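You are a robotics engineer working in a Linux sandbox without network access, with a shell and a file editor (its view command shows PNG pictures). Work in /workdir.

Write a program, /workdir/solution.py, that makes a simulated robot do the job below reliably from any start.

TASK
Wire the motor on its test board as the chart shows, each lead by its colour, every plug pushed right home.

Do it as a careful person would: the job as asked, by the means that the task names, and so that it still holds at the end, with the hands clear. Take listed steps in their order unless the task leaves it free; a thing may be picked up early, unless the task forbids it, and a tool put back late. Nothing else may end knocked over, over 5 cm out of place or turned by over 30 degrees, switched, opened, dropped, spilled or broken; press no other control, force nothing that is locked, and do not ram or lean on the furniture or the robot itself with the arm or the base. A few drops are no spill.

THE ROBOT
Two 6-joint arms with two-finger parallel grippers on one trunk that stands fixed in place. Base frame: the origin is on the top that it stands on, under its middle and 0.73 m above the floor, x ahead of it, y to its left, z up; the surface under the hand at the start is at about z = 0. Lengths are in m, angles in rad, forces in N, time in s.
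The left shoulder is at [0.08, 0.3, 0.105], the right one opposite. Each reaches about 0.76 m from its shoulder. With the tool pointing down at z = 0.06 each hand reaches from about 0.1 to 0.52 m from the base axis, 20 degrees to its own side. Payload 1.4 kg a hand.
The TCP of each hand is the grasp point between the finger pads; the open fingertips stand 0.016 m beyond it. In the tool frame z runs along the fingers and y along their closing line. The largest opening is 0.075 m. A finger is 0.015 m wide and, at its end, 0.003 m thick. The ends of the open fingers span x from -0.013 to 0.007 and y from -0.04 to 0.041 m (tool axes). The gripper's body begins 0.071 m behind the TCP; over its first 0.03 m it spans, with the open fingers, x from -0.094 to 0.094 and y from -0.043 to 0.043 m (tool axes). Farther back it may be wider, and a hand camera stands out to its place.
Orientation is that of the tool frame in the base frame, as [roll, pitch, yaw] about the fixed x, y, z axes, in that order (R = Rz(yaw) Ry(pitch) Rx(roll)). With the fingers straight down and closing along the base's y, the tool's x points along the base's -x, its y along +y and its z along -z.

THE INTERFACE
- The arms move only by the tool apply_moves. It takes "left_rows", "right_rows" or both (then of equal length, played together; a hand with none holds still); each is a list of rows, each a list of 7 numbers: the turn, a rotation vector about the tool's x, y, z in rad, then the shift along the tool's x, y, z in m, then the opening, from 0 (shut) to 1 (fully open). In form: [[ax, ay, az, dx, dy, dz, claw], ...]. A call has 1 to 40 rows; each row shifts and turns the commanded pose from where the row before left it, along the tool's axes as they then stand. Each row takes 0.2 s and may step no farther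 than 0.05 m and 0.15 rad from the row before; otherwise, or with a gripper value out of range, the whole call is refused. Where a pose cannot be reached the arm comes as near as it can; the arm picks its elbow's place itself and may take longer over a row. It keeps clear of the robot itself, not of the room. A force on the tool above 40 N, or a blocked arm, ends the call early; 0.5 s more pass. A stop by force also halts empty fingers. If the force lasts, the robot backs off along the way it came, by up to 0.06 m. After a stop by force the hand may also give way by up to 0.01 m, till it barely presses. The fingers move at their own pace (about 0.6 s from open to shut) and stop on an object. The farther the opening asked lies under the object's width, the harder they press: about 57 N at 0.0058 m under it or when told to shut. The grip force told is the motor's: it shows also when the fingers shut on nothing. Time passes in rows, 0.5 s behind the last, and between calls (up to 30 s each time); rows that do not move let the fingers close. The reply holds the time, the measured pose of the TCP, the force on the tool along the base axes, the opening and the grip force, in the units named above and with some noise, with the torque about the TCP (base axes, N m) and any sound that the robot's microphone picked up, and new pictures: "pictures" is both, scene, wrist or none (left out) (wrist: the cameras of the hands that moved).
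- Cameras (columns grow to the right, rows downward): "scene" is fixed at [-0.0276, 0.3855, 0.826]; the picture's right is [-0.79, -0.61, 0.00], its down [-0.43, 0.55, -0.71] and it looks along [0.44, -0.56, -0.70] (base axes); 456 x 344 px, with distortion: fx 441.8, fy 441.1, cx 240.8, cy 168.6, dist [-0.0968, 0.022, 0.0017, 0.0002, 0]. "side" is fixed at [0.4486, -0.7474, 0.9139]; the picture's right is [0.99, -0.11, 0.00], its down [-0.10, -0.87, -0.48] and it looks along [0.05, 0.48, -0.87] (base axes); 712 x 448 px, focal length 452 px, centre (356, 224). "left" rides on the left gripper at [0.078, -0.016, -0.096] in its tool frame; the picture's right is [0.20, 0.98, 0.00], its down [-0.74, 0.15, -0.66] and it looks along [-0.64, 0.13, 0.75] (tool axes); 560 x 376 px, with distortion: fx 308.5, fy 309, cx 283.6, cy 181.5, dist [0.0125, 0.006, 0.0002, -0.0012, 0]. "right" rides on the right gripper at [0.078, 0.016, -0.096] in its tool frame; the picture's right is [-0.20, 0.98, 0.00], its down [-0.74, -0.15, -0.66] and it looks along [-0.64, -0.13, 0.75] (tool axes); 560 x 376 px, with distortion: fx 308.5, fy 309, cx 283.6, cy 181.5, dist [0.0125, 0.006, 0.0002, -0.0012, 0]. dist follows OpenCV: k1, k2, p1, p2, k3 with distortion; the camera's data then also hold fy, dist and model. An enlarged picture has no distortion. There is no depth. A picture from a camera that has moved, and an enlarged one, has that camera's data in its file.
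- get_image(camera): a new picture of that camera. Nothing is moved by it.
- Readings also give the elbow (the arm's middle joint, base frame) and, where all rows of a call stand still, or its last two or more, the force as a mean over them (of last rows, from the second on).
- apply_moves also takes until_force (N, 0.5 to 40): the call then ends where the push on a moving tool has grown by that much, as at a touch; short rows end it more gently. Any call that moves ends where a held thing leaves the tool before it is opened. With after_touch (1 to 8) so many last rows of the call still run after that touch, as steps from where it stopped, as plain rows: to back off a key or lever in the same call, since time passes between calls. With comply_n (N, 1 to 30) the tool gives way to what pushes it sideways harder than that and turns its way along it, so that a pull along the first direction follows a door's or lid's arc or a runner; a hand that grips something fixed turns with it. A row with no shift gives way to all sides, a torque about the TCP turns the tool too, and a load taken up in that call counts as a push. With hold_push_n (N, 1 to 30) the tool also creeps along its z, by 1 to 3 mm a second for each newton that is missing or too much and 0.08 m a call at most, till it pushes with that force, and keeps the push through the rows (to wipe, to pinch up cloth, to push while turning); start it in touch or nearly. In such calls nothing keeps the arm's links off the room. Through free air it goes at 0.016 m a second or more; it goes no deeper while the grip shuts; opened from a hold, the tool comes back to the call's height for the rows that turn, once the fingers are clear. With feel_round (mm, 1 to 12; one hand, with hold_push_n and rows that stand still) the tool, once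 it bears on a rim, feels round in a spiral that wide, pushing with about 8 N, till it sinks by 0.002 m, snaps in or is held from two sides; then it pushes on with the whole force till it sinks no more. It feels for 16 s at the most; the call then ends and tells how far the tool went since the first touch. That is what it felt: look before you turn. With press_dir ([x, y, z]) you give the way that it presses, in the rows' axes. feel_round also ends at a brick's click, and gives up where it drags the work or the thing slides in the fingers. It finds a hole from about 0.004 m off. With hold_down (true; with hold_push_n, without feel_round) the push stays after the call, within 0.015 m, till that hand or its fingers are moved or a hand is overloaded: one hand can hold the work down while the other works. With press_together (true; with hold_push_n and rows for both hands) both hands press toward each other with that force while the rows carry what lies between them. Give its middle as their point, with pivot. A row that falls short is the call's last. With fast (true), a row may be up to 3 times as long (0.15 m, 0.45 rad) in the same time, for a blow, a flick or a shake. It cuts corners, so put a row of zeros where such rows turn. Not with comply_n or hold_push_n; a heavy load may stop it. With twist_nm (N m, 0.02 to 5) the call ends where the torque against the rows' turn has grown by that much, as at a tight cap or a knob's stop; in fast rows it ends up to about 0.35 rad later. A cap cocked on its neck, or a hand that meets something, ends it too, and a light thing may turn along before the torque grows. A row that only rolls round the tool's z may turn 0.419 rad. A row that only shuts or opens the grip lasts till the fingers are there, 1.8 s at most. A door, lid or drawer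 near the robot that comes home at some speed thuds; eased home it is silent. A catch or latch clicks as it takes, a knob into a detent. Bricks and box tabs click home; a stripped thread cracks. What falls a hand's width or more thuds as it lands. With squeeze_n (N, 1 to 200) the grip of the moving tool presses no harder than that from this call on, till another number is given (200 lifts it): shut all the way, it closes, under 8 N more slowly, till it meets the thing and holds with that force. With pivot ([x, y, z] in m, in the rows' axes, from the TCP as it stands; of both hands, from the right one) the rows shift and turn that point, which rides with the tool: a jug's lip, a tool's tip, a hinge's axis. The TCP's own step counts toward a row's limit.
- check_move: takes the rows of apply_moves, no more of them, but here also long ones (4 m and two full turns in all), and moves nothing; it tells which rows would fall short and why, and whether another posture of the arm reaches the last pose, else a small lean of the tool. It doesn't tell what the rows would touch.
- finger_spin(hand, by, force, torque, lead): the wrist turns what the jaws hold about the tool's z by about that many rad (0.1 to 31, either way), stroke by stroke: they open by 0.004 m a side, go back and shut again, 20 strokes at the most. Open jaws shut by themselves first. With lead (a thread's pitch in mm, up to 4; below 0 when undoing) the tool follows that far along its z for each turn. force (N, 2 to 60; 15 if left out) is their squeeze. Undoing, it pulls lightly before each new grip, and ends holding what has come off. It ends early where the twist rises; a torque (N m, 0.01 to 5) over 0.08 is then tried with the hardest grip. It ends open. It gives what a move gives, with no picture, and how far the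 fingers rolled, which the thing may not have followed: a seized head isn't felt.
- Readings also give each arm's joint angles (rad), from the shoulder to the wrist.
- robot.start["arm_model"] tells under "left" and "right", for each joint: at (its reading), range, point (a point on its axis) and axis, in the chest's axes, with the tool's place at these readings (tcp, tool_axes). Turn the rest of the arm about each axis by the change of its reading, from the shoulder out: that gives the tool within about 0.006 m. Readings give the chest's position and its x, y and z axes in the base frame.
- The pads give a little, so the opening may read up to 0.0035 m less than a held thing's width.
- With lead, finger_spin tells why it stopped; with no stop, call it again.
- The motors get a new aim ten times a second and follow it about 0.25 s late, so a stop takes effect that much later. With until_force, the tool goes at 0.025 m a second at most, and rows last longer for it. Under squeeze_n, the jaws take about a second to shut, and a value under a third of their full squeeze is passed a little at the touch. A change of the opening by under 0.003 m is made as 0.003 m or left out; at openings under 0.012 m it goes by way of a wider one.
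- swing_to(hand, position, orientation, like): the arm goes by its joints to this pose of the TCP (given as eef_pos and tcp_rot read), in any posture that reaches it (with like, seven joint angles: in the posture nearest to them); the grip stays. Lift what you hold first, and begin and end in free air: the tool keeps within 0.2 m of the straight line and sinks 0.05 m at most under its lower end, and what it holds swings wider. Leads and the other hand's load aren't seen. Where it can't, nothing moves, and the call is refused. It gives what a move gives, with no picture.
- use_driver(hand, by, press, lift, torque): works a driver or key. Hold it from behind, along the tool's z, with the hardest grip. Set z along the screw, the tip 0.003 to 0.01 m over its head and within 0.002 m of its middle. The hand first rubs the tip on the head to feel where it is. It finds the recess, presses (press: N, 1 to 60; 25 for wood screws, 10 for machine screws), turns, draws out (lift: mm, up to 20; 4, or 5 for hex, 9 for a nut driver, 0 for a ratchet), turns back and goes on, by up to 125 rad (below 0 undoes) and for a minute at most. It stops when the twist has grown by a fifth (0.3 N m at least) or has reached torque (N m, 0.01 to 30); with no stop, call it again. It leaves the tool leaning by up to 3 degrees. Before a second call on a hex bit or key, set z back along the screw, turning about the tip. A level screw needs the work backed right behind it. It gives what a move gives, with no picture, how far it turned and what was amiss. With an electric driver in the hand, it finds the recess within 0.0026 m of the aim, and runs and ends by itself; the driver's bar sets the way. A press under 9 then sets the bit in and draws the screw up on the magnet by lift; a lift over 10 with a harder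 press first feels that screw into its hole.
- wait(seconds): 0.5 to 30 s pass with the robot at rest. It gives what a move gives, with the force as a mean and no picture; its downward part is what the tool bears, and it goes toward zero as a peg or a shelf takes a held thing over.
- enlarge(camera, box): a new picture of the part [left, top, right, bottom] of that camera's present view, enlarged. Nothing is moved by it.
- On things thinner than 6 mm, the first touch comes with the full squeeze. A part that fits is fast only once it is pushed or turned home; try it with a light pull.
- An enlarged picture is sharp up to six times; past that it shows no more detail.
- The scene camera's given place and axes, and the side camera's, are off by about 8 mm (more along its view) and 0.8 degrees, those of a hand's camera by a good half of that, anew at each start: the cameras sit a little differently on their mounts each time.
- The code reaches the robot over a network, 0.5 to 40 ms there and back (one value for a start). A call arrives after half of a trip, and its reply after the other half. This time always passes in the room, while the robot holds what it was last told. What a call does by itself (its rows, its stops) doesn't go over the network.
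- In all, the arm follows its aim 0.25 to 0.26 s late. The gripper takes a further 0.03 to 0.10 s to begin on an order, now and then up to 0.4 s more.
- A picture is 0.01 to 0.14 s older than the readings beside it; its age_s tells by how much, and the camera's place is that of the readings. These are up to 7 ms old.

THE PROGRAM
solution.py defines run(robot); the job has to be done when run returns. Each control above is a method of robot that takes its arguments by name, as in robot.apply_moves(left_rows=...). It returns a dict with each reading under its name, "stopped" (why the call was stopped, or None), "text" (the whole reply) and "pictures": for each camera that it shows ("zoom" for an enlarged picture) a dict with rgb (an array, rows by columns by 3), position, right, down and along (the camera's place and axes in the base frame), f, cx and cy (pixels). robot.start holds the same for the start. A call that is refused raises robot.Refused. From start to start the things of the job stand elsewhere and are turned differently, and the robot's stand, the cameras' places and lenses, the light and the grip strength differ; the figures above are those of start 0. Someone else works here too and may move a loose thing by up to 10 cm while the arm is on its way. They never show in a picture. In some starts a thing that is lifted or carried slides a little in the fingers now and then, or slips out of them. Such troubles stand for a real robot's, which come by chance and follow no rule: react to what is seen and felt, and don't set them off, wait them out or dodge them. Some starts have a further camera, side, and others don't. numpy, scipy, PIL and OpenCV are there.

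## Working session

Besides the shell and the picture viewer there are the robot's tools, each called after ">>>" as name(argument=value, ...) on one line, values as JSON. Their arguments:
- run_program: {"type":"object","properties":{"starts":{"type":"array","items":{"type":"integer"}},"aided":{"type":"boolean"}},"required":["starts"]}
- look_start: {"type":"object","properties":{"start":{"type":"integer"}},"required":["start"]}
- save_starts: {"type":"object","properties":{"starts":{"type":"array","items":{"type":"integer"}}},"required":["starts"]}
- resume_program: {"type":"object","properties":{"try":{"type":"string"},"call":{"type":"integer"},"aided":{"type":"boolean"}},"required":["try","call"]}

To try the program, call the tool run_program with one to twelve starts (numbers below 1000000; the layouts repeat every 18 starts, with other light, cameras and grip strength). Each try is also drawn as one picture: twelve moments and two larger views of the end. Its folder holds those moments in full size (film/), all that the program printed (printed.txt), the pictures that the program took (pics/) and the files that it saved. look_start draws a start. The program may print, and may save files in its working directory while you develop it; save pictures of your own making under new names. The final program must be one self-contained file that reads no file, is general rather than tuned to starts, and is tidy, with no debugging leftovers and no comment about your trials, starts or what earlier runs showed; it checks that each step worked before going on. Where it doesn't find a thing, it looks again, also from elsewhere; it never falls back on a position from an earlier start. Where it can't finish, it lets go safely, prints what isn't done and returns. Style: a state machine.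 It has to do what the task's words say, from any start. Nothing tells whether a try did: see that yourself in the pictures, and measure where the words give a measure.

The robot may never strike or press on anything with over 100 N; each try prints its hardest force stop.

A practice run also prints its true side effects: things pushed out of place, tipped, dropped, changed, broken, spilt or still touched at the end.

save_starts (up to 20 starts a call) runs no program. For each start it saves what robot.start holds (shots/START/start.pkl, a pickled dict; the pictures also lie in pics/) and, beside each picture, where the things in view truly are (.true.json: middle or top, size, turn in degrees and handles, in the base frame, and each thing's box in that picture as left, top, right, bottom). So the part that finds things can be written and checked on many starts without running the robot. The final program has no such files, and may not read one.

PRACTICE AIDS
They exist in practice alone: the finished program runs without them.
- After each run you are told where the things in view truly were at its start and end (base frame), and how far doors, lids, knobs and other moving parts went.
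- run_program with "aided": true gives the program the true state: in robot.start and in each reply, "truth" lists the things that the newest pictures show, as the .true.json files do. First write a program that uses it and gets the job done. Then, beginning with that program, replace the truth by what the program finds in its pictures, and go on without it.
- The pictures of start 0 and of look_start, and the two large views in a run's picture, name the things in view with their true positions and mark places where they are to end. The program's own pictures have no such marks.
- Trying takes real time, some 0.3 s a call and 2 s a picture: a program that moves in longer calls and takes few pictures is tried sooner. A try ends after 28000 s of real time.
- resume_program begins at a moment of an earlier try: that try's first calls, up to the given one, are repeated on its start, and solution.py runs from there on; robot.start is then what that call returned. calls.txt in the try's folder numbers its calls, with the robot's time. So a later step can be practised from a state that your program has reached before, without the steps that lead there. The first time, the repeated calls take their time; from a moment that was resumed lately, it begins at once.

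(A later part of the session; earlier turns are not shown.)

```bash
cd /workdir; cat s/i_job*
```

```text
# ------------------------------------------------------------------ the job
HOIST, TRAILING, PROUD, SURE = .54, .23, .0015, 1.48
ROUND, ROUNDS, REARINGS, PATIENCE = 8, 3, 3, 50
IN_HAND = np.array([.012, 0, .022])


class Job:
    """The state machine. Each state is a method that returns the next one, or raises Trouble."""

    def __init__(self, robot):
        self.robot = robot
        self.arms = [Arm(robot, hand) for hand in ('left', 'right')]
        self.arm = self.worker = self.B = self.C = self.wiring = self.held = self.anchor = self.landed = None
        self.calibrated, self.views, self.seated, self.eyes = [], [], {}, []
        self.loose, self.tries = {colour: [] for colour in COLOURS}, dict.fromkeys(COLOURS, 0)
        self.paid_out, self.jammed = {colour: [] for colour in COLOURS}, {name: [] for name in SOCKETS}
        self.looks, self.presses = dict.fromkeys(SOCKETS, 0), dict.fromkeys(SOCKETS, 0)
        self.troubles, self.setbacks, self.socket, self.proud, self.shaken = 0, 0, None, set(), False
        self.fixtures = [post(np.eye(4), (.02, 0), .032, 1.), post(np.eye(4), (.02, 0), .05, .03)]
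        self.fixtures += [cube(picture['position'], .07) for name, picture in robot.start['pictures'].items() if name in ('scene', 'side')]

    # ---- what stands in the room
    def other(self):
        return self.arms[self.arm is self.arms[0]]

    def standing(self):
        return [post(self.B, SOCKETS[name], BODY_RADIUS, .09) for name in self.seated if name != self.socket]

    def cables(self, height=.16):
        """Where the cables of the seated plugs may be; the loop of a whole lead falls toward the motor."""
        zones = []
        for colour in COLOURS:
            ends = np.array([SOCKETS[name] for name in self.seated if self.seated[name] == colour])
            if len(ends):
                (x0, y0), (x1, y1) = ends.min(0), ends.max(0)
                zones.append(solid(self.B, (x0, x1, y0, .07 if len(ends) > 1 else y1), height, rounding=.008))
        return np.reshape(zones, (-1, 16))

    def solids(self, cables=0., arm=None):
        """All that the moving arm must keep clear of, with the cables up to a height; or the `arm`, once the other has made way."""
        other = self.arms[(arm or self.arm) is self.arms[0]]
        chart = [solid(self.B, (-.28, .28, .125, .45), .28)] if self.C is None else chart_solids(self.C)
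        limbs = [] if other is self.arm else [cube(ball[:3], ball[3]) for ball in other.balls(other.q, FULL_GAP)[0][::-2]]
        return np.array([*self.fixtures, post(np.eye(4), other.base, BASE_RADIUS, BASE_TOP), *board_solids(self.B), *chart, *limbs,
                         *self.standing(), *(self.cables(cables) if cables else [])])

    def clutter(self):
        """The solids together with the loose plugs."""
        return np.array([*self.solids(), *(plug_solid(plug) for plugs in self.loose.values() for plug in plugs)])

    def hole(self, name):
        return ap(self.B, [*SOCKETS[name], TOP])

    def farness(self, name):
        """How far a socket lies toward the end of the board that is away from the working arm, where plugs are best reared."""
        return -np.sign(ap(inv(self.B), self.worker.base)[0]) * SOCKETS[name][0]

    def ends(self, colour):
        return sorted(self.wiring[colour], key=self.farness, reverse=True)

    def leads(self):
        """The leads in their turn: those at the far end last, and at each end the back row first, where no loop is in the way yet."""
        return sorted(self.wiring, key=lambda colour: (sum(map(self.farness, self.wiring[colour])) > 0,
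                                                       -sum(SOCKETS[name][1] for name in self.wiring[colour])))

    def plugging(self, arm, held, name):
        return plan_plugging(arm, held, self.hole(name), self.solids(arm=arm), self.cables(), self.jammed[name])

    def best_hold(self, *names):
        """The arm and the hold on a plug that suit these sockets best."""
        def cost(arm, angle):
            costs = [sum(self.plugging(arm, held_plug(angle + slip), name)[0] for name in names) for slip in rad([0, -2, 4, 8])]
            return (costs[0] + np.minimum(costs[1:], 5 * len(names)).sum()) / 4 + 3 * abs(angle - WORK_ANGLE) + 6 * (arm is not self.worker)

        options = [(cost(arm, angle), arm, angle) for arm in self.arms for angle in rad(np.arange(-3, 48, 4))]
        least, arm, angle = min(options, key=lambda option: option[0])
        P('  hold', names, arm.hand, round(deg(angle)), round(least, 2))  #D
        if least == np.inf:
            raise Trouble(f'no hand reaches {" and ".join(names)}')
        return arm, held_plug(angle)

    # ---- moving
    def travel(self, q, floor=.02, pace=1., rest=3):
        """Go to joint angles by a clear way. A plug whose lead is fast at its other end stays within the cable's reach."""
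        if q is None:
            raise Trouble('a place is out of reach')
        arm, leash = self.arm, (self.anchor, LEAD_REACH) if self.held and self.anchor is not None else None
        arm.follow(arm.route(q, self.solids(.14), floor=floor, leash=leash), pace=pace, rest=rest)

    def swing_over(self, goal):
        """Carry a plug over the fast end of its lead in a wide arc, so that the cable is drawn out of the board's gaps and lifted."""
        arm, start = self.arm, self.arm.T[:3, 3]
        if self.anchor is None or np.linalg.norm((goal - start)[:2]) < .16:
            return
        if not self.upright:
            start = self.anchor + (LEAD_REACH - .01) * unit((start - self.anchor) * [1, 1, 0])
        for t in (0, .15, .4, .7):
            stops = (self.over(start + t * (goal - start), height) for height in np.arange(.38, .09, -.02))
            q = next((q for q in stops if q is not None and np.linalg.norm(arm.pose(q)[:3, 3] - self.anchor) < LEAD_REACH - .008 * (t == 0)), None)
            if q is not None and arm.room(q, self.solids(.14)) > .01:
                self.travel(q, pace=.7, rest=0)

    def drape(self, hole):
        """Come to a socket near the arm's base from the motor's side, so that the lead's loop falls that way and not against the arm."""
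        if self.anchor is not None and np.linalg.norm((hole - self.arm.base)[:2]) < .16:
            self.travel(self.over((hole + self.anchor) / 2 + .12 * self.B[:3, 1], .22), pace=.5)
            film(self)  #D

    def come_over(self, T):
        """Go above the pose T, as high over the cables as the arm can reach."""
        out = unit((T[:3, 3] - self.arm.base) * [1, 1, 0])
        poses = [shifted(T, height * UP + away * out) for height in (.085, .06, .04, .02) for away in (0, .02, -.02)]
        self.travel(next((q for q in map(self.arm.reach, poses) if q is not None), None), floor=.04, pace=.7)

    def shift(self, by, pace=.5, rest=3):
        self.arm.follow(self.arm.line(shifted(self.arm.T, by)), pace=pace, rest=rest)

    def over(self, at, height):
        """Joint angles that have the hand over a place, leaning no more than it must."""
        out = (at - self.arm.base) * [1, 1, 0]
        at = self.arm.base + unit(out) * np.clip(np.linalg.norm(out), .2 + .2 * height, .62 - .2 * height) + height * UP
        return self.arm.lean(frame(attitude(bearing(-out), 0), at))

    def hold(self, plug):
        self.held = plug
        self.arm.load = np.zeros((0, 4)) if plug is None else plug_balls(plug)

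    def grips(self):
        return self.arm.gap == 0 and .008 < self.arm.span < .0135

    def let_go(self):
        self.arm.grip(OPEN_TO_PASS)
        self.hold(None)
        self.shift(.05 * unit(3 * UP - self.arm.T[:3, 2]))

    def park(self):
        """Draw the arm in and turn it to its own side; less far if that is toward the walls of the corner that the table stands in."""
        arm = self.arm
        walls = np.array([solid(self.B, (-2, 2, .36, 2), 2.), solid(self.B, (.76, 2, -2, 2), 2.)])
        places = np.array([(.6, -.55, .35, 1., 0, 0), (.3, -.7, .35, 1.2, 0, 0), (.15, -.85, .35, 1.25, 0, 0)]) * [np.sign(arm.base[1]), 1, 1, 1, 1, 1]
        q = next((q for q in places if arm.room(q, walls) > .02), places[-1])
        self.travel(np.r_[arm.q[0], q[1:]], rest=0)
        self.travel(q)

    def use(self, arm):
        """Make this the moving arm, after the other one has been put out of its way."""
        if arm is not self.arm:
            self.arm = self.arms[arm is self.arms[0]]
            self.park()
            self.arm = arm
        if arm not in self.calibrated:
            self.calibrate()

    # ---- seeing
    def screens(self):
        return board_solids(self.B) + chart_solids(self.C)

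    def face(self, sight):
        """Bring the hand's camera where it has the best sight, from elsewhere than lately; tells whether that could be done."""
        self.arm.gap = .015
        q = sight.vantage(self.arm, self.solids(.16), self.eyes)
        if q is not None:
            self.eyes.append(ap(self.arm.pose(q), self.arm.mount[:3, 3]))
            self.travel(q, floor=.06)
        return q is not None

    def calibrate(self):
        """Look at the board from many sides, and learn from that how the arm's readings err."""
        arm, start, rng, sights, views = self.arm, self.B, np.random.default_rng(0), [], []
        arm.gap = FULL_GAP
        while len(sights) < 8:
            if len(views) > 24:
                raise Trouble('the board is not seen well enough')
            solids, wary, options = self.solids(.16), len(sights) < 2, []
            for _ in range(600):
                target = ap(self.B, [rng.uniform(-.1, .12), rng.uniform(-.1, -.03), TOP])
                q = arm.reach(camera_pose(arm, target, bearing(arm.base - target) + rng.uniform(-1.7, 1.7), rng.uniform(0, .7),
                                          rng.uniform(.28 if wary else .19, .42)), .1)
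                if q is not None and arm.room(q, solids, floor=.08) > (.03 if wary else .02):
                    novelty = min([np.linalg.norm((q - read) * [2, 1, 1, 1, 2, 1]) for read, _ in views] + [9])
                    options.append((novelty - .4 * np.linalg.norm(q - arm.q), q))
            if not options:
                raise Trouble('no place to look at the board from')
            arm.follow(arm.route(max(options, key=lambda option: option[0])[1], solids, .03 if wary else .015, .06), rest=4)
            view = arm.look()
            views.append((arm.read, view))
            CB = match_discs(view, inv(view.T) @ self.B, .06 if len(sights) < 3 else .025)
            if CB is not None:
                CB, covariance, rims = fit_edges(view, CB, .01)
                if (rims > .6).sum() >= 3:
                    sights.append((arm.read, view, CB, covariance))
                    self.B, misfit, tips = calibrate(arm, sights, start, .002 if self.calibrated else .015)
        P('cal', arm.hand, len(views), round(misfit, 2), tips, deg(arm.offset), self.B[:2, 3], deg(bearing(self.B[:, 0])))  #D
        for read, view in views:
            view.T = arm.pose(read + arm.error(read + arm.offset)) @ arm.mount
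            self.views.append(view)
        if self.calibrated:
            self.B = start
        self.calibrated.append(arm)

    def survey(self):
        """Bring the places of the loose plugs up to date from a new picture; returns those of the lead in work that it shows."""
        view, seen = self.arm.look(), {}
        supports, screens = np.array(board_solids(self.B)), np.array(chart_solids(self.C)[:1] + self.standing())
        for colour, known in self.loose.items():
            count = 2 - list(self.seated.values()).count(colour)
            seen[colour] = [plug for plug in find_loose(view, colour, supports, screens) if plug.score > 1.2][:count] if count else []
            hidden = [plug for plug in known if np.isnan(view.sample(view.pixels(plug.at(np.array([[0, MIDDLE]]))))).any()
                      and all(np.linalg.norm(plug.tip - other.tip) > .015 for other in seen[colour])]
            self.loose[colour] = (seen[colour] + hidden)[:count]
        import sys; keep(sys._getframe(1).f_code.co_name.replace('refine', 'near'), self, loose={c: [(p.tip, p.axis, p.score) for p in ps] for c, ps in seen.items()})  #D
        return seen[self.colour]

    def refine(self, within):
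        """Find the plug that is to be picked again, now from close by and `within` a distance of its place; None if it is not seen."""
        def moved(plug):
            return np.linalg.norm(plug.at(MIDDLE) - self.plug.at(MIDDLE))

        seen = min((plug for plug in self.survey() if moved(plug) < within), key=moved, default=None)
        likely = seen and (seen.score > SURE or seen.axis @ self.plug.axis > .7 and moved(seen) < .02)
        for rough in filter(None, (seen, self.plug) if likely else (self.plug, seen)):
            at = ap(inv(self.arm.T), rough.at(.027))
            fit = self.arm.sees(at) and fit_loose(self.arm.look(at, .11), self.colour, rough)
            P('  lying', rough is seen, (rough.at(MIDDLE) - self.plug.at(MIDDLE)) * 1000, round(deg(wrap(bearing(rough.axis) - bearing(self.plug.axis)))), round(rough.score, 2), 'fit', *([(fit.at(MIDDLE) - rough.at(MIDDLE)) * 1000, deg([wrap(bearing(fit.axis) - bearing(rough.axis)), fit.axis[2]]), round(fit.score, 2)] if fit else [None]))  #D
            keep('lying', self, rough=(rough.tip, rough.axis), fit=((fit or rough).tip, (fit or rough).axis))  #D
            if fit:
                return fit
        return seen if likely and seen.score > 1.6 - .1 * self.setbacks else None

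    def look_in_hand(self):
        if not self.grips():
            raise Trouble('the plug is gone from the fingers')
        return self.arm.look(IN_HAND, .1)

    def measure_held(self, *views):
        """Find the plug between the fingers; the views since it last moved there count together."""
        mount = self.arm.mount
        plug = find_held(views, mount, self.colour, self.held, rad(np.arange(-15, 26, 5)))
        P('  held', plug.tip * 1000, deg([grip_angle(plug), plug.axis[1]]), round(plug.score, 2)); keep('held', self, held=(plug.tip, plug.axis), before=(self.held.tip, self.held.axis), views=[slim(v) for v in views[:-1]])  #D
        joint = self.held_views and find_held([*self.held_views[:2], *views], mount, self.colour, self.held, [])
        if joint: P('  joint', joint.tip * 1000, deg([grip_angle(joint), joint.axis[1]]), round(joint.score, 2))  #D
        if joint and joint.score > plug.score - .08:
            plug, self.held_views = joint, [*self.held_views, *views]
        else:
            self.held_views = list(views)
        if plug.score < np.interp(grip_angle(plug), rad([0, 15]), [.5, .6]):
            raise Trouble('the plug in the hand is not seen')
        self.hold(plug)

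    def board_here(self, least=.9):
        """The board's pose as the hand's camera has it now, and how much of each socket's rim is seen."""
        view = self.arm.look()
        CB, _, rims = fit_edges(view, inv(view.T) @ self.B, .004)
        if (rims > .6).sum() < 2:
< truncated lines 257-531 >
..., pace=.7, rest=0)
        arm.follow(arm.line(shifted(T, .002 * UP - .01 * toward)), pace=.5)
        if arm.settle(shifted(T, -.01 * toward), held.tip, .002, tries=3) > .02:
            raise Trouble('the hand is held back')
        arm.follow(arm.line(T, step=.004), push=2.5 * toward, point=held.tip, pace=.3)
        rearing.spot = rearing.spot - toward * (arm.miss(T, GRIP_POINT, 0)[:3] @ toward)
        P('  wall', (arm.miss(T, GRIP_POINT, 0)[:3] @ np.c_[toward, UP] * 1000).round(1)); arm.look(IN_HAND, .12); keep('wall', self)  #D
        arm.grip(0, 1)
        push = 3.3
        trace = []  #D
        for _ in range(14):
            if lean < rad(45):
                tilt += np.clip(rearing.last_tilt - tilt, -rad(7), rad(7))
            aim = arm.lean(rearing.pose(max(lean - rad(12), UPRIGHT_ANGLE), tilt), GRIP_POINT)
            if aim is None:
                break
            arm.follow([aim], push=push * toward, point=GRIP_POINT, pace=.3)
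            before, lean = lean, np.arcsin(np.clip((rearing.spot - ap(arm.T, GRIP_POINT)) @ toward / rearing.length, -1, 1))
            trace.append(f'{push:.1f}:{deg(lean):.0f}+{deg(np.arcsin(arm.T[:3, 2] @ -toward)):.0f}/{(ap(arm.T, GRIP_POINT)[2] - rearing.length * np.cos(lean)) * 1000:.0f}')  #D
            if lean + tilt < angle + rad(4):
                break
            push = np.clip(push + np.interp(before - lean, rad([2, 6, 14]), [.7, 0, -1.]), 1.5, 3 / np.cos(min(lean, rad(65))))
        P('  arc', *trace)  #D
        arm.grip(0)
        self.hold(held_plug(angle))
        self.shift(.01 * UP - .03 * toward)
        self.held_views, first = [], self.look_in_hand()
        self.shift(.03 * UP)
        self.measure_held(first, self.look_in_hand())
        if not .028 < (self.held.tip - GRIP_POINT) @ self.held.axis < .047:
            raise Trouble('the plug is not held by its body')
        self.rearings -= 1
        self.upright = grip_angle(self.held) < (rad(40) if self.rearings > 1 else STEEPEST_GRIP)
        if not self.upright:
            return self.rear
        if self.anchor is None and self.landed != self.side(self.hole(self.socket)):
            self.landed = self.side(self.hole(self.socket))
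            return self.hoist
        return self.hover

    # ---- the states: plugging it in
    def hover(self):
        """Bring the plug over its socket, till it sits in the fingers as it was thought to."""
        arm, hole = self.arm, self.hole(self.socket)
        for _ in range(4):
            angle = grip_angle(self.held)
            if angle > STEEPEST_GRIP:
                return self.rear
            cost, self.bearing = self.plugging(arm, self.held, self.socket)
            P('  plugging', arm.hand, round(cost, 2), self.bearing and round(deg(wrap(self.bearing - bearing(arm.base - hole)))))  #D
            if self.bearing is None:
                return self.relay
            self.swing_over(hole)
            self.drape(hole)
            self.come_over(plugging_pose(self.held, hole, UP, self.bearing))
            first = self.look_in_hand()
            arm.follow(arm.line(plugging_pose(self.held, hole + .015 * UP, UP, self.bearing), self.held.tip), pace=.5, rest=3)
            self.measure_held(first, self.look_in_hand())
            if abs(grip_angle(self.held) - angle) < rad(6):
                return self.aim
        raise Trouble('the plug keeps turning in the fingers')

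    def spares(self):
        return [name for name in SOCKETS if name not in self.seated and name not in self.wiring[self.colour]]

    def relay(self):
        """The plug is held too much askew for its socket: set it into a spare one, where it can be gripped anew."""
        arm, hold = self.best_hold(self.socket)
        costs = {name: self.plugging(self.arm, self.held, name)[0] + self.plugging(arm, hold, name)[0] +
                 10 * np.linalg.norm(self.hole(name) - self.hole(self.socket)) for name in self.spares()}
        if min(costs.values(), default=np.inf) == np.inf:
            return self.rear if grip_angle(self.held) > grip_angle(hold) else self.lay
        self.socket = min(costs, key=costs.get)
        return self.hover

    def aim(self):
        arm, board = self.arm, self.board_here()[0]
        self.mouth, self.up = ap(board, [*SOCKETS[self.socket], TOP]), board[:3, 2]
        aside = .0013 * heading(2.4 * self.misses) * (self.misses > 1)
        self.goal = plugging_pose(self.held, self.mouth + aside, self.up, self.bearing)
        arm.follow(arm.line(shifted(self.goal, .005 * self.up), self.held.tip, .004), pace=.3)
        miss = arm.settle(shifted(self.goal, .0025 * self.up), self.held.tip, .0008, upright=.3)
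        P('  aimed', round(miss * 1000, 1), self.off())  #D
        return self.enter

    def off(self):  #D
        return (self.arm.miss(self.goal, self.held.tip, 57.3) * [1000, 1000, 1000, 1, 1, 1]).round(1)  #D

    def bear(self, force, rock=0.):
        """Push the held plug along its socket; tells whether it was heard to snap in."""
        return 'snap' in self.arm.push(self.held.tip, -force * self.up, rock)

    def depth(self):
        return (self.mouth - ap(self.arm.T, self.held.tip)) @ self.up

    def enter(self):
        """Set the pin in lightly. If it stands on the rim instead, learn from that touch where its tip is."""
        arm, sunk = self.arm, shifted(self.goal, -.004 * self.up)
        arm.follow(arm.line(sunk, self.held.tip, .003), pace=.2)
        trace = [self.off()[:3]]  #D
        for _ in range(3):
            if self.depth() < .0025:
                arm.settle(sunk, self.held.tip, .0005, upright=.3, tries=1)
                trace.append(self.off()[:3])  #D
        self.bear(5)
        trace.append(self.off()[:3])  #D
        if .0025 < self.depth() < .0065:
            self.bear(8, .02)
        P('  entry', *trace, 'N', self.off())  #D
        if self.depth() > .0065:
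            self.misses = 0
            return self.press
        self.misses, self.held_views, angle = self.misses + 1, [], grip_angle(self.held)
        self.bear(1.5)
        first, board = self.look_in_hand(), inv(arm.T) @ self.board_here()[0]
        self.shift(.015 * self.up, .3)
        self.measure_held(first, self.look_in_hand())
        mouth, up, eye = ap(board, [*SOCKETS[self.socket], TOP]), board[:3, 2], arm.mount[:3, 3]
        tip = eye + (self.held.tip - eye) * ((mouth - eye) @ up) / ((self.held.tip - eye) @ up)
        P('  MISS', (self.held.tip - mouth) * 1000, (tip - mouth) * 1000)  #D
        if self.misses > 5:
            raise Trouble('the pin does not find the socket')
        if abs(grip_angle(self.held) - angle) > rad(5):
            return self.hover
        if np.linalg.norm(tip - self.held.tip) < .003 and np.linalg.norm(tip - mouth) > .002:
            self.hold(Plug(tip, self.held.axis))
        return self.aim

    def press(self):
        """Push harder by steps, rocking the plug if it sticks, till one step after the snap or till the robot ends the push."""
        snapped = False
        trace = []  #D
        try:
            for force, rock in ((9, 0), (11.5, 0), (14, 0), (16.5, 0), (18, .025), (20, .04), (23, .04), (26, .05)):
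                before, snapped = snapped, self.bear(force, rock * (not snapped)) or snapped
                trace.append(f'{force}:{self.off()[2]}/{self.arm.reply[self.arm.hand + "_contact_force"][2]}' + '*' * snapped)  #D
                if before:
                    break
        except Stopped:
            P('  STOPPED')  #D
            snapped = self.depth() > .0065
        P('  press', *trace, self.off())  #D
        self.bear(2)
        if not snapped: self.arm.look(IN_HAND, .1); keep('wall', self)  #D
        if snapped or self.socket in self.seated:
            return self.release
        self.withdraw()
        self.jammed[self.socket].append(self.bearing)
        if len(self.jammed[self.socket]) % 4 == 0:
            raise Trouble('the plug does not snap in')
        self.held_views = []
        return self.hover

    def release(self):
        name = self.socket
        if name not in self.seated:
            self.seated[name] = self.colour
            self.loose[self.colour] = self.loose[self.colour][:self.anchor is None]
        self.looks[name] = 0
        self.proud.discard(name)
        self.let_go()
        self.judge(name, *self.board_here(0))
        film(self)  #D
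        self.shift(.05 * UP, rest=0)
        return self.choose

    # ---- the states: checking and putting right
    def judge(self, name, board, rims):
        """Take note of a plug that stands proud or is gone; tells whether the picture shows how things are."""
        out = self.standing_out(board, name)
        if out is None and rims[name] > .85:
            del self.seated[name]
        elif out is not None and out > PROUD:
            self.proud.add(name)
        return out is not None or name not in self.seated

    def inspect(self):
        """Look the plugs over once more, since a dragged cable may have lifted one."""
        names = [name for name in SOCKETS if name in self.seated and self.looks[name] < 3]
        if not names:
            return self.finish
        self.use(self.worker)
        self.socket = None
        names = [name for name in names if np.linalg.norm(self.hole(name) - self.hole(names[0])) < .095]
        for name in names:
            self.looks[name] += 1
        self.face(Sight(np.array([self.hole(name) + .015 * UP for name in names]), self.screens(), .19, .8))
        sight = self.board_here(0)
        for name in names:
            if self.judge(name, *sight):
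                self.looks[name] = 3
        return self.choose

    def regrip(self, back, *later):
        """Take hold of the plug that stands in the socket, so far `back` from its tip and in a way that suits the `later` sockets too."""
        name = self.socket
        arm, held = self.best_hold(name, *later)
        held = held_plug(grip_angle(held), back)
        self.use(arm)
        self.bearing, arm.gap = self.plugging(arm, held, name)[1], OPEN_TO_PASS + .004
        if self.bearing is None:
            raise Trouble('the other arm is in the way')
        T = plugging_pose(held, self.hole(name), UP, self.bearing)
        self.come_over(T)
        arm.follow(arm.line(shifted(T, .025 * UP)), pace=.5, rest=3)
        board = self.board_here(0)[0]
        out = self.standing_out(board, name)
        self.mouth, self.up = ap(board, [*SOCKETS[name], TOP]), board[:3, 2]
        self.goal = plugging_pose(held, self.mouth, self.up, self.bearing)
        T = shifted(self.goal, ((out or 0) - PIN_LENGTH) * self.up)
        arm.follow(arm.line(T), pace=.4)
        arm.settle(T, GRIP_POINT, .0015, tries=4)
        arm.grip(0)
        P('  regripped', arm.span, (arm.miss(T, GRIP_POINT, 57.3) * [1000, 1000, 1000, 1, 1, 1]).round(1)); film(self)  #D
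        if not self.grips():
            if out is None:
                del self.seated[name]
            raise Trouble('the grip missed the plug')
        self.held_views, self.upright, self.rearings, self.misses = [], True, 0, 0
        self.hold(held)

    def reseat(self):
        self.regrip(GRIP_BACK)
        return self.press

    def move_over(self):
        """Take a plug out of the spare socket, to put it into its own."""
        name = next(name for name in self.ends(self.colour) if name not in self.seated)
        self.regrip(DEEP_GRIP, name)
        self.withdraw()
        self.socket = name
        return self.hover

    def withdraw(self):
        """Pull the held plug, harder by steps, till its pin is clear of the socket."""
        for force in range(3, 25, 2):
            self.bear(-force, .03 * (force > 12))
            P('  pull', force, self.off(), self.arm.span)  #D
            if self.depth() < .002:
                break
        clear = self.depth() < .002 and self.grips()
        self.bear(0)
        if not clear:
            self.seated[self.socket] = self.colour
            self.proud.add(self.socket)
            raise Trouble('the plug is not drawn')
        self.seated.pop(self.socket, None)
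        self.arm.follow(self.arm.line(shifted(self.goal, .015 * self.up), self.held.tip), pace=.4, rest=0)
        self.shift(.06 * UP, rest=0)

    def unplug(self):
        """Draw the lead's first plug again, so that the lead can be paid out afresh."""
        self.socket = next(name for name in self.seated if self.seated[name] == self.colour)
        self.regrip(DEEP_GRIP)
        self.withdraw()
        self.anchor, self.landed, self.setbacks = None, self.side(self.mouth), 0
        self.plug = self.held.moved(self.arm.T)
        return self.hoist

    def drop(self):
        self.let_go()
        if self.socket in self.seated:
            self.judge(self.socket, *self.board_here(0))
        return self.choose

    def finish(self):
        if self.arm is not None:
            self.park()
        film(self, .3)  #D
        return None

    def recover(self, state, why):
        """The state that follows when one has had trouble."""
        self.troubles, self.setbacks = self.troubles + 1, self.setbacks + 1
        if state == self.finish:
            return None
        if self.wiring is None:
            return self.find_board if self.setbacks < 3 else self.finish
        self.shaken |= state in (self.rear, self.hover, self.aim, self.enter, self.reseat, self.move_over, self.unplug)
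        self.shaken |= isinstance(why, Stopped) and state != self.locate
        if self.held and self.grips() and self.socket not in self.seated and state not in (self.lay, self.drop):
            return self.lay
        if self.arm.gap == 0:
            return self.drop
        if self.troubles > PATIENCE:
            return self.finish
        if self.anchor is not None and state in (self.seek, self.plan, self.approach, self.pick) and self.setbacks % 3 == 0:
            return self.unplug
        return self.choose

    def report(self):
        if self.wiring is None:
            print('Not done: the board or the chart was not made out, so nothing is wired.')
        for colour, names in (self.wiring or {}).items():
            for name in names:
                if self.seated.get(name) != colour:
                    print(f'Not done: the {colour} lead is not plugged into {name}.')
                elif name in self.proud:
                    print(f'Not done: the {colour} plug in {name} is not right home.')


def run(robot):
    job = Job(robot)
    state = job.find_board
    while state:
        P(state.__name__, getattr(job, 'colour', ''), getattr(job, 'socket', ''), 'call', robot.calls)  #D
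        try:
            state = state()
        except Exception as why:
            P('TROUBLE', why if isinstance(why, Trouble) else traceback.format_exc()); film(job)  #D
            TROUBLES.append(why)  #D
            if len(TROUBLES) > STOP: return  #D
            state = job.recover(state, why)
        if robot.calls > LIMIT: return  #D
    job.report()
```

```bash
cd /workdir; sed -n 255,400p s/i_job.py
```

```text
        CB, _, rims = fit_edges(view, inv(view.T) @ self.B, .004)
        if (rims > .6).sum() < 2:
            moved = match_discs(view, inv(view.T) @ self.B, .02)
            if moved is not None:
                CB, _, rims = max((CB, _, rims), fit_edges(view, moved, .004), key=lambda fit: fit[2].sum())
        keep('board', self, CB=CB)  #D
        if rims[rims > .25].sum() < least:
            raise Trouble('the sockets are not seen')
        P('  board', (ap(view.T @ CB, [*SOCKETS[self.socket or 'E'], TOP]) - self.hole(self.socket or 'E')) * 1000, deg(logr((view.T @ CB @ inv(self.B))[:3, :3])), ' '.join(f'{r * 10:.0f}' for r in rims))  #D
        return view.T @ CB, dict(zip(SOCKETS, rims))

    def standing_out(self, board, name):
        """How far the plug in a socket stands out of it; None if that is not to be seen from here."""
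        home = Plug(ap(board, [*SOCKETS[name], TOP - PIN_LENGTH]), -board[:3, 2])
        at = ap(inv(self.arm.T), home.at(MIDDLE))
        if not self.arm.sees(at):
            return None
        out, score = fit_standing(self.arm.look(at), self.seated[name], home)
        P('  out', name, round(out * 1000, 1), round(score, 2)); keep('seated', self, home=(home.tip, home.axis), fit=(home.at(out), home.axis), name=name)  #D
        return out if score > .45 else None

    # ---- the states: getting ready
    def find_board(self):
        cameras = [name for name in ('scene', 'side') if name in self.robot.start['pictures']]
        camera = cameras[self.setbacks % len(cameras)]
        self.B = search_board(View(self.robot.get_image(camera=camera)['pictures'][camera]))[1]
        self.worker = min(self.arms, key=lambda arm: np.linalg.norm(arm.base - self.B[:3, 3]))
        self.use(self.worker)
        return self.read_chart

    def read_chart(self):
        """Find the chart in the pictures taken so far, and look at it till its lines are plain."""
        self.C, views = search_chart(self.views, self.B)[1], []
        for _ in range(6):
            face = self.C @ CHART_FACE
            self.face(Sight(ap(face, grid(-.18, .19, .08, .25, .04, .01).reshape(-1, 3)), board_solids(self.B), .36, 0, face[:3, 2]))
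            views.append(self.arm.look())
            score, self.C = search_chart(self.views + views, self.B)
            self.wiring = read_chart(views[-3:], self.C) or read_chart(self.views + views, self.C)
            P('chart', round(score, 2), ap(self.C, [0, .0965, 0]), deg(bearing(self.C[:, 0])), self.wiring, read_chart(views, self.C) is not None)  #D
            REC.append(dict(tag='chart', views=[slim(v) for v in views], B=self.B))  #D
            if self.wiring:
                self.setbacks = 0
                return self.choose
        raise Trouble('the chart is not read')

    def locate(self):
        """See whether the board still stands where it did."""
        self.shaken = False
        self.use(self.worker)
        for slack in (.025, .05, .08):
            self.face(Sight(ap(self.B, HOLES), self.screens(), .3))
            view = self.arm.look()
            guesses = [inv(view.T) @ self.B, match_discs(view, inv(view.T) @ self.B, slack)]
            CB, _, rims = max((fit_edges(view, CB, .01) for CB in guesses if CB is not None), key=lambda fit: fit[2].sum())
            B = view.T @ CB
            P('  located', (B - self.B)[:3, 3] * 1000, round(deg(bearing((inv(self.B) @ B)[:, 0])), 1), ' '.join(f'{r * 10:.0f}' for r in rims))  #D
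            if (rims > .6).sum() >= 4:
                if np.abs(ap(B, HOLES) - ap(self.B, HOLES))[:, :2].max() > .008:
                    self.B = flat(*B[:2, 3], bearing(B[:, 0]))
                break
        return self.choose

    def take_up(self, colour, socket):
        if socket != self.socket:
            self.setbacks, self.eyes, self.failed = 0, [], []
        self.colour, self.socket = colour, socket
        self.anchor = next((self.hole(name) + .04 * UP for name in self.seated if self.seated[name] == colour and name != socket), None)

    def choose(self):
        """Take up the next thing to be done; a lead that has had many tries waits till the others have had theirs."""
        if self.shaken:
            return self.locate
        for name, colour in self.seated.items():
            if name not in self.wiring[colour] and self.tries[colour] < ROUND * ROUNDS:
                self.tries[colour] += 1
                self.take_up(colour, name)
                return self.move_over
            if name in self.proud and self.presses[name] < 3:
                self.presses[name] += 1
                self.take_up(colour, name)
                return self.reseat
        todo = [(colour, name) for colour in self.leads() for name in self.ends(colour)
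                if name not in self.seated and self.tries[colour] < ROUND * ROUNDS - 1]
        if not todo:
            return self.inspect
        self.take_up(*min(todo, key=lambda item: self.tries[item[0]] // ROUND))
        self.tries[self.colour] += 1
        return self.seek

    # ---- the states: fetching a plug
    def seek(self):
        """Look for a loose plug of the lead, each time where it is the most likely to lie and has not been looked for."""
        self.use(self.worker)
        spots = ap(self.B, grid(-.45, .55, -.3, .3, .025, .12).reshape(-1, 3))
        spots = spots if self.anchor is None else spots[np.linalg.norm((spots - self.anchor)[:, :2], axis=1) < LEAD_REACH + .06]
        sight = Sight(cast(spots, -UP + 0 * spots, np.array(board_solids(self.B))) + .01 * UP, self.screens(), .27)
        for plug in self.loose[self.colour]:
            sight.weights += 40 * np.exp(-(np.linalg.norm(sight.spots - plug.at(MIDDLE), axis=1) / .08) ** 2)
        doubtful = []
        for _ in range(12):
            seen = self.face(sight) and self.survey()
            sight.weights *= 1 - ramp(sight.quality(self.arm, self.arm.T), 0, .4) * .9
            if seen and seen[0].score < SURE and all(np.linalg.norm(seen[0].tip - plug.tip) > .02 for plug in doubtful):
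                seen = self.face(Sight(seen[0].at(np.array([0, .03, .06])) + .004 * UP, self.screens(), .18)) and self.survey()
                doubtful += seen[:1] if seen else []
            if seen and seen[0].score > SURE:
                return self.plan
        if not doubtful:
            raise Trouble(f'no loose {self.colour} plug is seen')
        self.loose[self.colour] = [max(doubtful, key=lambda plug: plug.score)]
        return self.plan

    def beside(self, plug):
        """How far it is from the place where a plug is gripped to the nearest other loose plug's axis, and which way."""
        def moved(other):
            return np.linalg.norm((other.at(MIDDLE) - plug.at(MIDDLE))[:2])

        own = min((other for other in self.loose[self.colour] if moved(other) < .025), key=moved, default=plug)
        others = [other.at(np.linspace(0, .055, 23)) for plugs in self.loose.values() for other in plugs if other is not own]
        step = min((np.reshape(others, (-1, 3)) - own.at(GRIP_BACK)) * [1, 1, 0], key=np.linalg.norm, default=np.ones(3))
        return np.linalg.norm(step), unit(step)

    def plan(self):
        """Settle which plug is taken, by which arm and how."""
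        options = []
        for arm in (self.worker, self.other()):
            for plug in self.loose[self.colour]:
                grasp, cost = plan_grasp(arm, plug, self.solids(arm=arm), self.failed)
                cost += np.interp(self.beside(plug)[0], [.012, .028], [40, 0]) + np.interp(plug.score, [1.2, 1.5], [60, 0])
                options += [(cost + 110 * (arm is not self.worker), arm, plug, grasp)] if grasp else []
            if any(option[0] < 130 for option in options):
                break
        if all(option[0] > 320 for option in options):
            raise Trouble(f'the {self.colour} plug is out of reach')
        _, arm, self.plug, self.grasp = min(options, key=lambda option: option[0])
        P('  plan', arm.hand, ap(inv(self.B), self.plug.at(MIDDLE)), round(deg(bearing(self.B[:3, :3].T @ self.plug.axis))), round(self.plug.score, 2), self.grasp.way, deg([self.grasp.skew, self.grasp.roll, self.grasp.tilt]), round(_))  #D
        self.use(arm)
        return self.approach

    def approach(self):
        """Go over the plug, till a look from there finds it where it was thought to be."""
        arm = self.arm
        for _ in range(3):
            T = self.grasp.pose(self.plug)
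            arm.gap = OPEN_TO_LOOK
```

```bash
cd /workdir; sed -n 400,535p s/i_job.py
```

```text
            arm.gap = OPEN_TO_LOOK
            stops = (arm.lean(shifted(T, -back * T[:3, 2])) for back in (.065, .045, .03))
            self.travel(next((q for q in stops if q is not None), None))
            plug = self.refine(.13)
            grasp = plug and plan_grasp(arm, plug, self.solids(), self.failed, self.grasp)[0]
            if not grasp:
                break
            self.plug, self.grasp = plug, grasp
            change = inv(T) @ grasp.pose(plug)
            if np.linalg.norm(change[:3, 3]) < .02 and np.linalg.norm(logr(change[:3, :3])) < rad(25):
                return self.pick
        raise Trouble('the plug is not where it was')

    def pick(self):
        """Grip the lying plug. A finger is aimed between it and a close neighbour, and pushes that aside if it comes down on it."""
        arm, grasp = self.arm, self.grasp
        T = grasp.pose(self.plug)
        arm.follow(arm.line(shifted(T, -.028 * T[:3, 2])), pace=.6, rest=3)
        plug = self.refine(.015)
        plug = plug if plug and plug.axis @ self.plug.axis > .7 else self.plug
        T, (apart, toward) = grasp.pose(plug), self.beside(plug)
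        arm.gap, across = grasp.gap - np.clip(.031 - apart, 0, .008), unit(T[:3, 1] * [1, 1, 0])
        T = shifted(T, -across * (across @ toward) * np.interp(apart, [.012, .023], [.0055, 0]))
        arm.settle(shifted(T, -.014 * T[:3, 2]), GRIP_POINT, .0015, upright=.5)
        arm.follow(arm.line(shifted(T, -.002 * UP), step=.005), push=-2 * UP, pace=.3)
        P('  gap', round(arm.gap, 3), arm.miss(T, GRIP_POINT, 0)[:3] * 1000, round(apart, 3), round((arm.lowest() - plug.at(GRIP_BACK)[2]) * 1000, 1))  #D
        self.failed.append(T)
        if arm.lowest() > plug.at(GRIP_BACK)[2]:
            arm.grip(arm.gap + .02)
            self.shift(.035 * UP)
            raise Trouble('the fingers do not get down to the plug')
        arm.grip(0)
        lying = plug.moved(inv(arm.T))
        P('  grip', arm.span, lying.at(GRIP_BACK) * 1000, round(deg(grip_angle(lying))))  #D
        self.shift(.035 * UP)
        film(self); arm.look(np.array([0, 0, .01]), .12); keep('picked', self)  #D
        if not self.grips():
            raise Trouble('the grip missed the plug')
        self.hold(held_plug(grip_angle(lying), np.clip((lying.tip - GRIP_POINT) @ lying.axis, .03, .044)))
        self.plug, self.upright, self.landed, self.failed = plug, False, None, []
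        self.rearings, self.misses = REARINGS * (grasp.square and grasp.way > 0 and arm is self.worker), 0
        self.loose[self.colour] = [other for other in self.loose[self.colour] if np.linalg.norm(other.tip - plug.tip) > .01][:self.anchor is None]
        return self.rear

    def side(self, at):
        """The end of the board, as the sign of its x, that a place is nearer to."""
        return np.sign(ap(inv(self.B), at)[0])

    def landing(self, hole):
        """Where to set a hanging plug down, so that it trails to a free place in good reach, and to a new one if it has had to be redone."""
        self.loose[self.colour] = []
        spots, base = ap(self.B, [self.landed, 1, 1] * grid(.3, .39, -.18, .11, .02, 0).reshape(-1, 3)), self.arm.base
        clutter, lines = self.clutter(), unit(spots - hole)
        ends = hole + TRAILING * lines
        cost = np.maximum(np.linalg.norm(spots - base, axis=1) - .48, 0) + 3 * np.maximum(.24 - np.linalg.norm(ends - base, axis=1), 0)
        cost += .04 * (lines * unit(ends - base)).sum(1) + sum(.15 * np.exp(-(np.linalg.norm(ends - old, axis=1) / .05) ** 2) for old in self.paid_out[self.colour])
        return spots[(cost - np.minimum(distances(clutter, spots), .1) / 2 - np.minimum(distances(clutter, ends), .08)).argmin()]

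    def hoist(self):
        """Lift the lead till it hangs free of the others, and pay it out on the bare table at the end of the board where it is to land."""
        arm, hole = self.arm, self.hole(self.socket) * [1, 1, 0]
        for height in (.15, .3, .42, HOIST):
            self.travel(self.over(self.plug.at(.09), height), pace=.5, rest=0)
        arm.send([], rest=6)
        film(self)  #D
        spot = self.landing(hole)
        line = unit(spot - hole)
        self.travel(self.over(spot, HOIST), pace=.4, rest=5)
        for along, height in ((0, .4), (0, .33), (.05, .29), (.12, .24), (.17, .18)):
            self.travel(self.over(spot - along * line, height), pace=.4, rest=0)
        self.plug = Plug(hole + (TRAILING + MIDDLE) * line, line)
        self.loose[self.colour] = [self.plug]
        self.paid_out[self.colour].append(self.plug.at(MIDDLE))
        P('  spot', ap(inv(self.B), spot)); film(self)  #D
        return self.hover if self.upright else self.rear

    def handy(self, plug, solids):
        """Whether the working arm has room for a square grip on a plug that comes to rest about like this one."""
        arm, middle = self.worker, plug.at(MIDDLE)
        axes = (heading(bearing(plug.axis) + turn) for turn in rad([0, -20, 20]))
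        way = (arm.reach(GRASPS[0].pose(Plug(middle + MIDDLE * axis, axis)), .08) for axis in axes)
        return all(q is not None and arm.room(q, solids, OPEN_TO_LOOK, -.02, False) > .008 for q in way)

    def lay(self):
        """Put the plug down where the working arm can take it well."""
        arm, clutter, way, options = self.arm, self.clutter(), np.sign(grip_angle(self.held)), []
        home = ap(self.B, [.25 * self.side(arm.T[:3, 3]), -.02, 0]) if self.anchor is None else self.anchor
        solids = self.solids(arm=self.worker)
        for at in ap(self.B, grid(-.33, .34, -.24, .1, .03, BODY_RADIUS).reshape(-1, 3)):
            free = distances(clutter, at[None])[0]
            cost = np.linalg.norm(at - home) + 3 * max(.075 - free, 0) + max(ap(inv(self.B), at)[1], 0)
            cost += np.interp(np.linalg.norm(at - self.worker.base), [.15, .27, .38, .6], [.3, 0, 0, .3]) + .3 * np.linalg.norm(at - arm.T[:3, 3])
            if free < .015 or self.anchor is not None and np.linalg.norm(at - self.anchor) > LEAD_REACH - .03:
                continue
            for turn in rad([0, -30, 30, -60, 60, -80, 80]):
                axis = heading(bearing(self.worker.base - at) + turn)
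                plug, bent = Plug(at + MIDDLE * axis, axis), 0 if self.anchor is None else abs(wrap(bearing(axis) - bearing(at - self.anchor)))
                options.append((cost + .03 * abs(turn) + .08 * bent + .25 * (not self.handy(plug, solids)), plug))
        for _, plug in sorted(options, key=lambda option: option[0]):
            for tilt in sorted(range(0, 36, 5), key=lambda tilt: abs(grip_angle(self.held) - way * np.pi / 2 - rad(tilt))):
                pitch = grip_angle(self.held) - way * np.pi / 2 - rad(tilt)
                T = shifted(Grasp(way, 0, 0, tilt).pose(plug), (.002 + abs(np.sin(pitch)) * (GRIP_BACK if way * pitch < 0 else .018)) * UP)
                q = arm.reach(T)
                if q is not None and arm.room(q, self.solids(), OPEN_TO_PASS, -.02, False) > .005:
                    self.swing_over(T[:3, 3])
                    self.travel(arm.lean(shifted(T, .04 * UP)), pace=.6, rest=0)
                    arm.follow(arm.line(T), pace=.4)
                    self.loose[self.colour].insert(0, plug)
                    self.let_go()
                    P('  laid', ap(inv(self.B), plug.at(MIDDLE)), tilt); film(self)  #D
                    return self.choose
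        raise Trouble('no place to lay the plug')

    def rear(self):
        """Turn the plug between the lightly shut fingers, with its tip against the wall of a block."""
        arm, held = self.arm, self.held
        if not self.rearings:
            return self.lay
        best, hold = self.best_hold(self.socket)
        angle = np.clip(grip_angle(hold), rad(16) if self.spares() else -1, WORK_ANGLE) if best is arm else WORK_ANGLE
        angle -= rad(3) * (self.anchor is not None)
        rearing = plan_rearing(arm, held, angle, self.B, self.solids(), self.cables(), self.anchor)
        if not rearing:
            return self.lay
        if self.anchor is None and self.landed is None and self.side(rearing.spot) != self.side(arm.T[:3, 3]):
            self.landed = self.side(rearing.spot)
            return self.hoist
        lean, tilt, toward = rearing.lean, rearing.tilt, rearing.toward
        P('  site', ap(inv(self.B), rearing.spot), round(deg(bearing(self.B[:3, :3].T @ toward))), deg([lean, tilt]))  #D
        T = rearing.pose(lean, tilt)
        self.swing_over(rearing.spot)
        self.travel(arm.lean(shifted(T, .03 * UP - .016 * toward)), floor=.01, pace=.7, rest=0)
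        arm.follow(arm.line(shifted(T, .002 * UP - .01 * toward)), pace=.5)
        if arm.settle(shifted(T, -.01 * toward), held.tip, .002, tries=3) > .02:
            raise Trouble('the hand is held back')
        arm.follow(arm.line(T, step=.004), push=2.5 * toward, point=held.tip, pace=.3)
```

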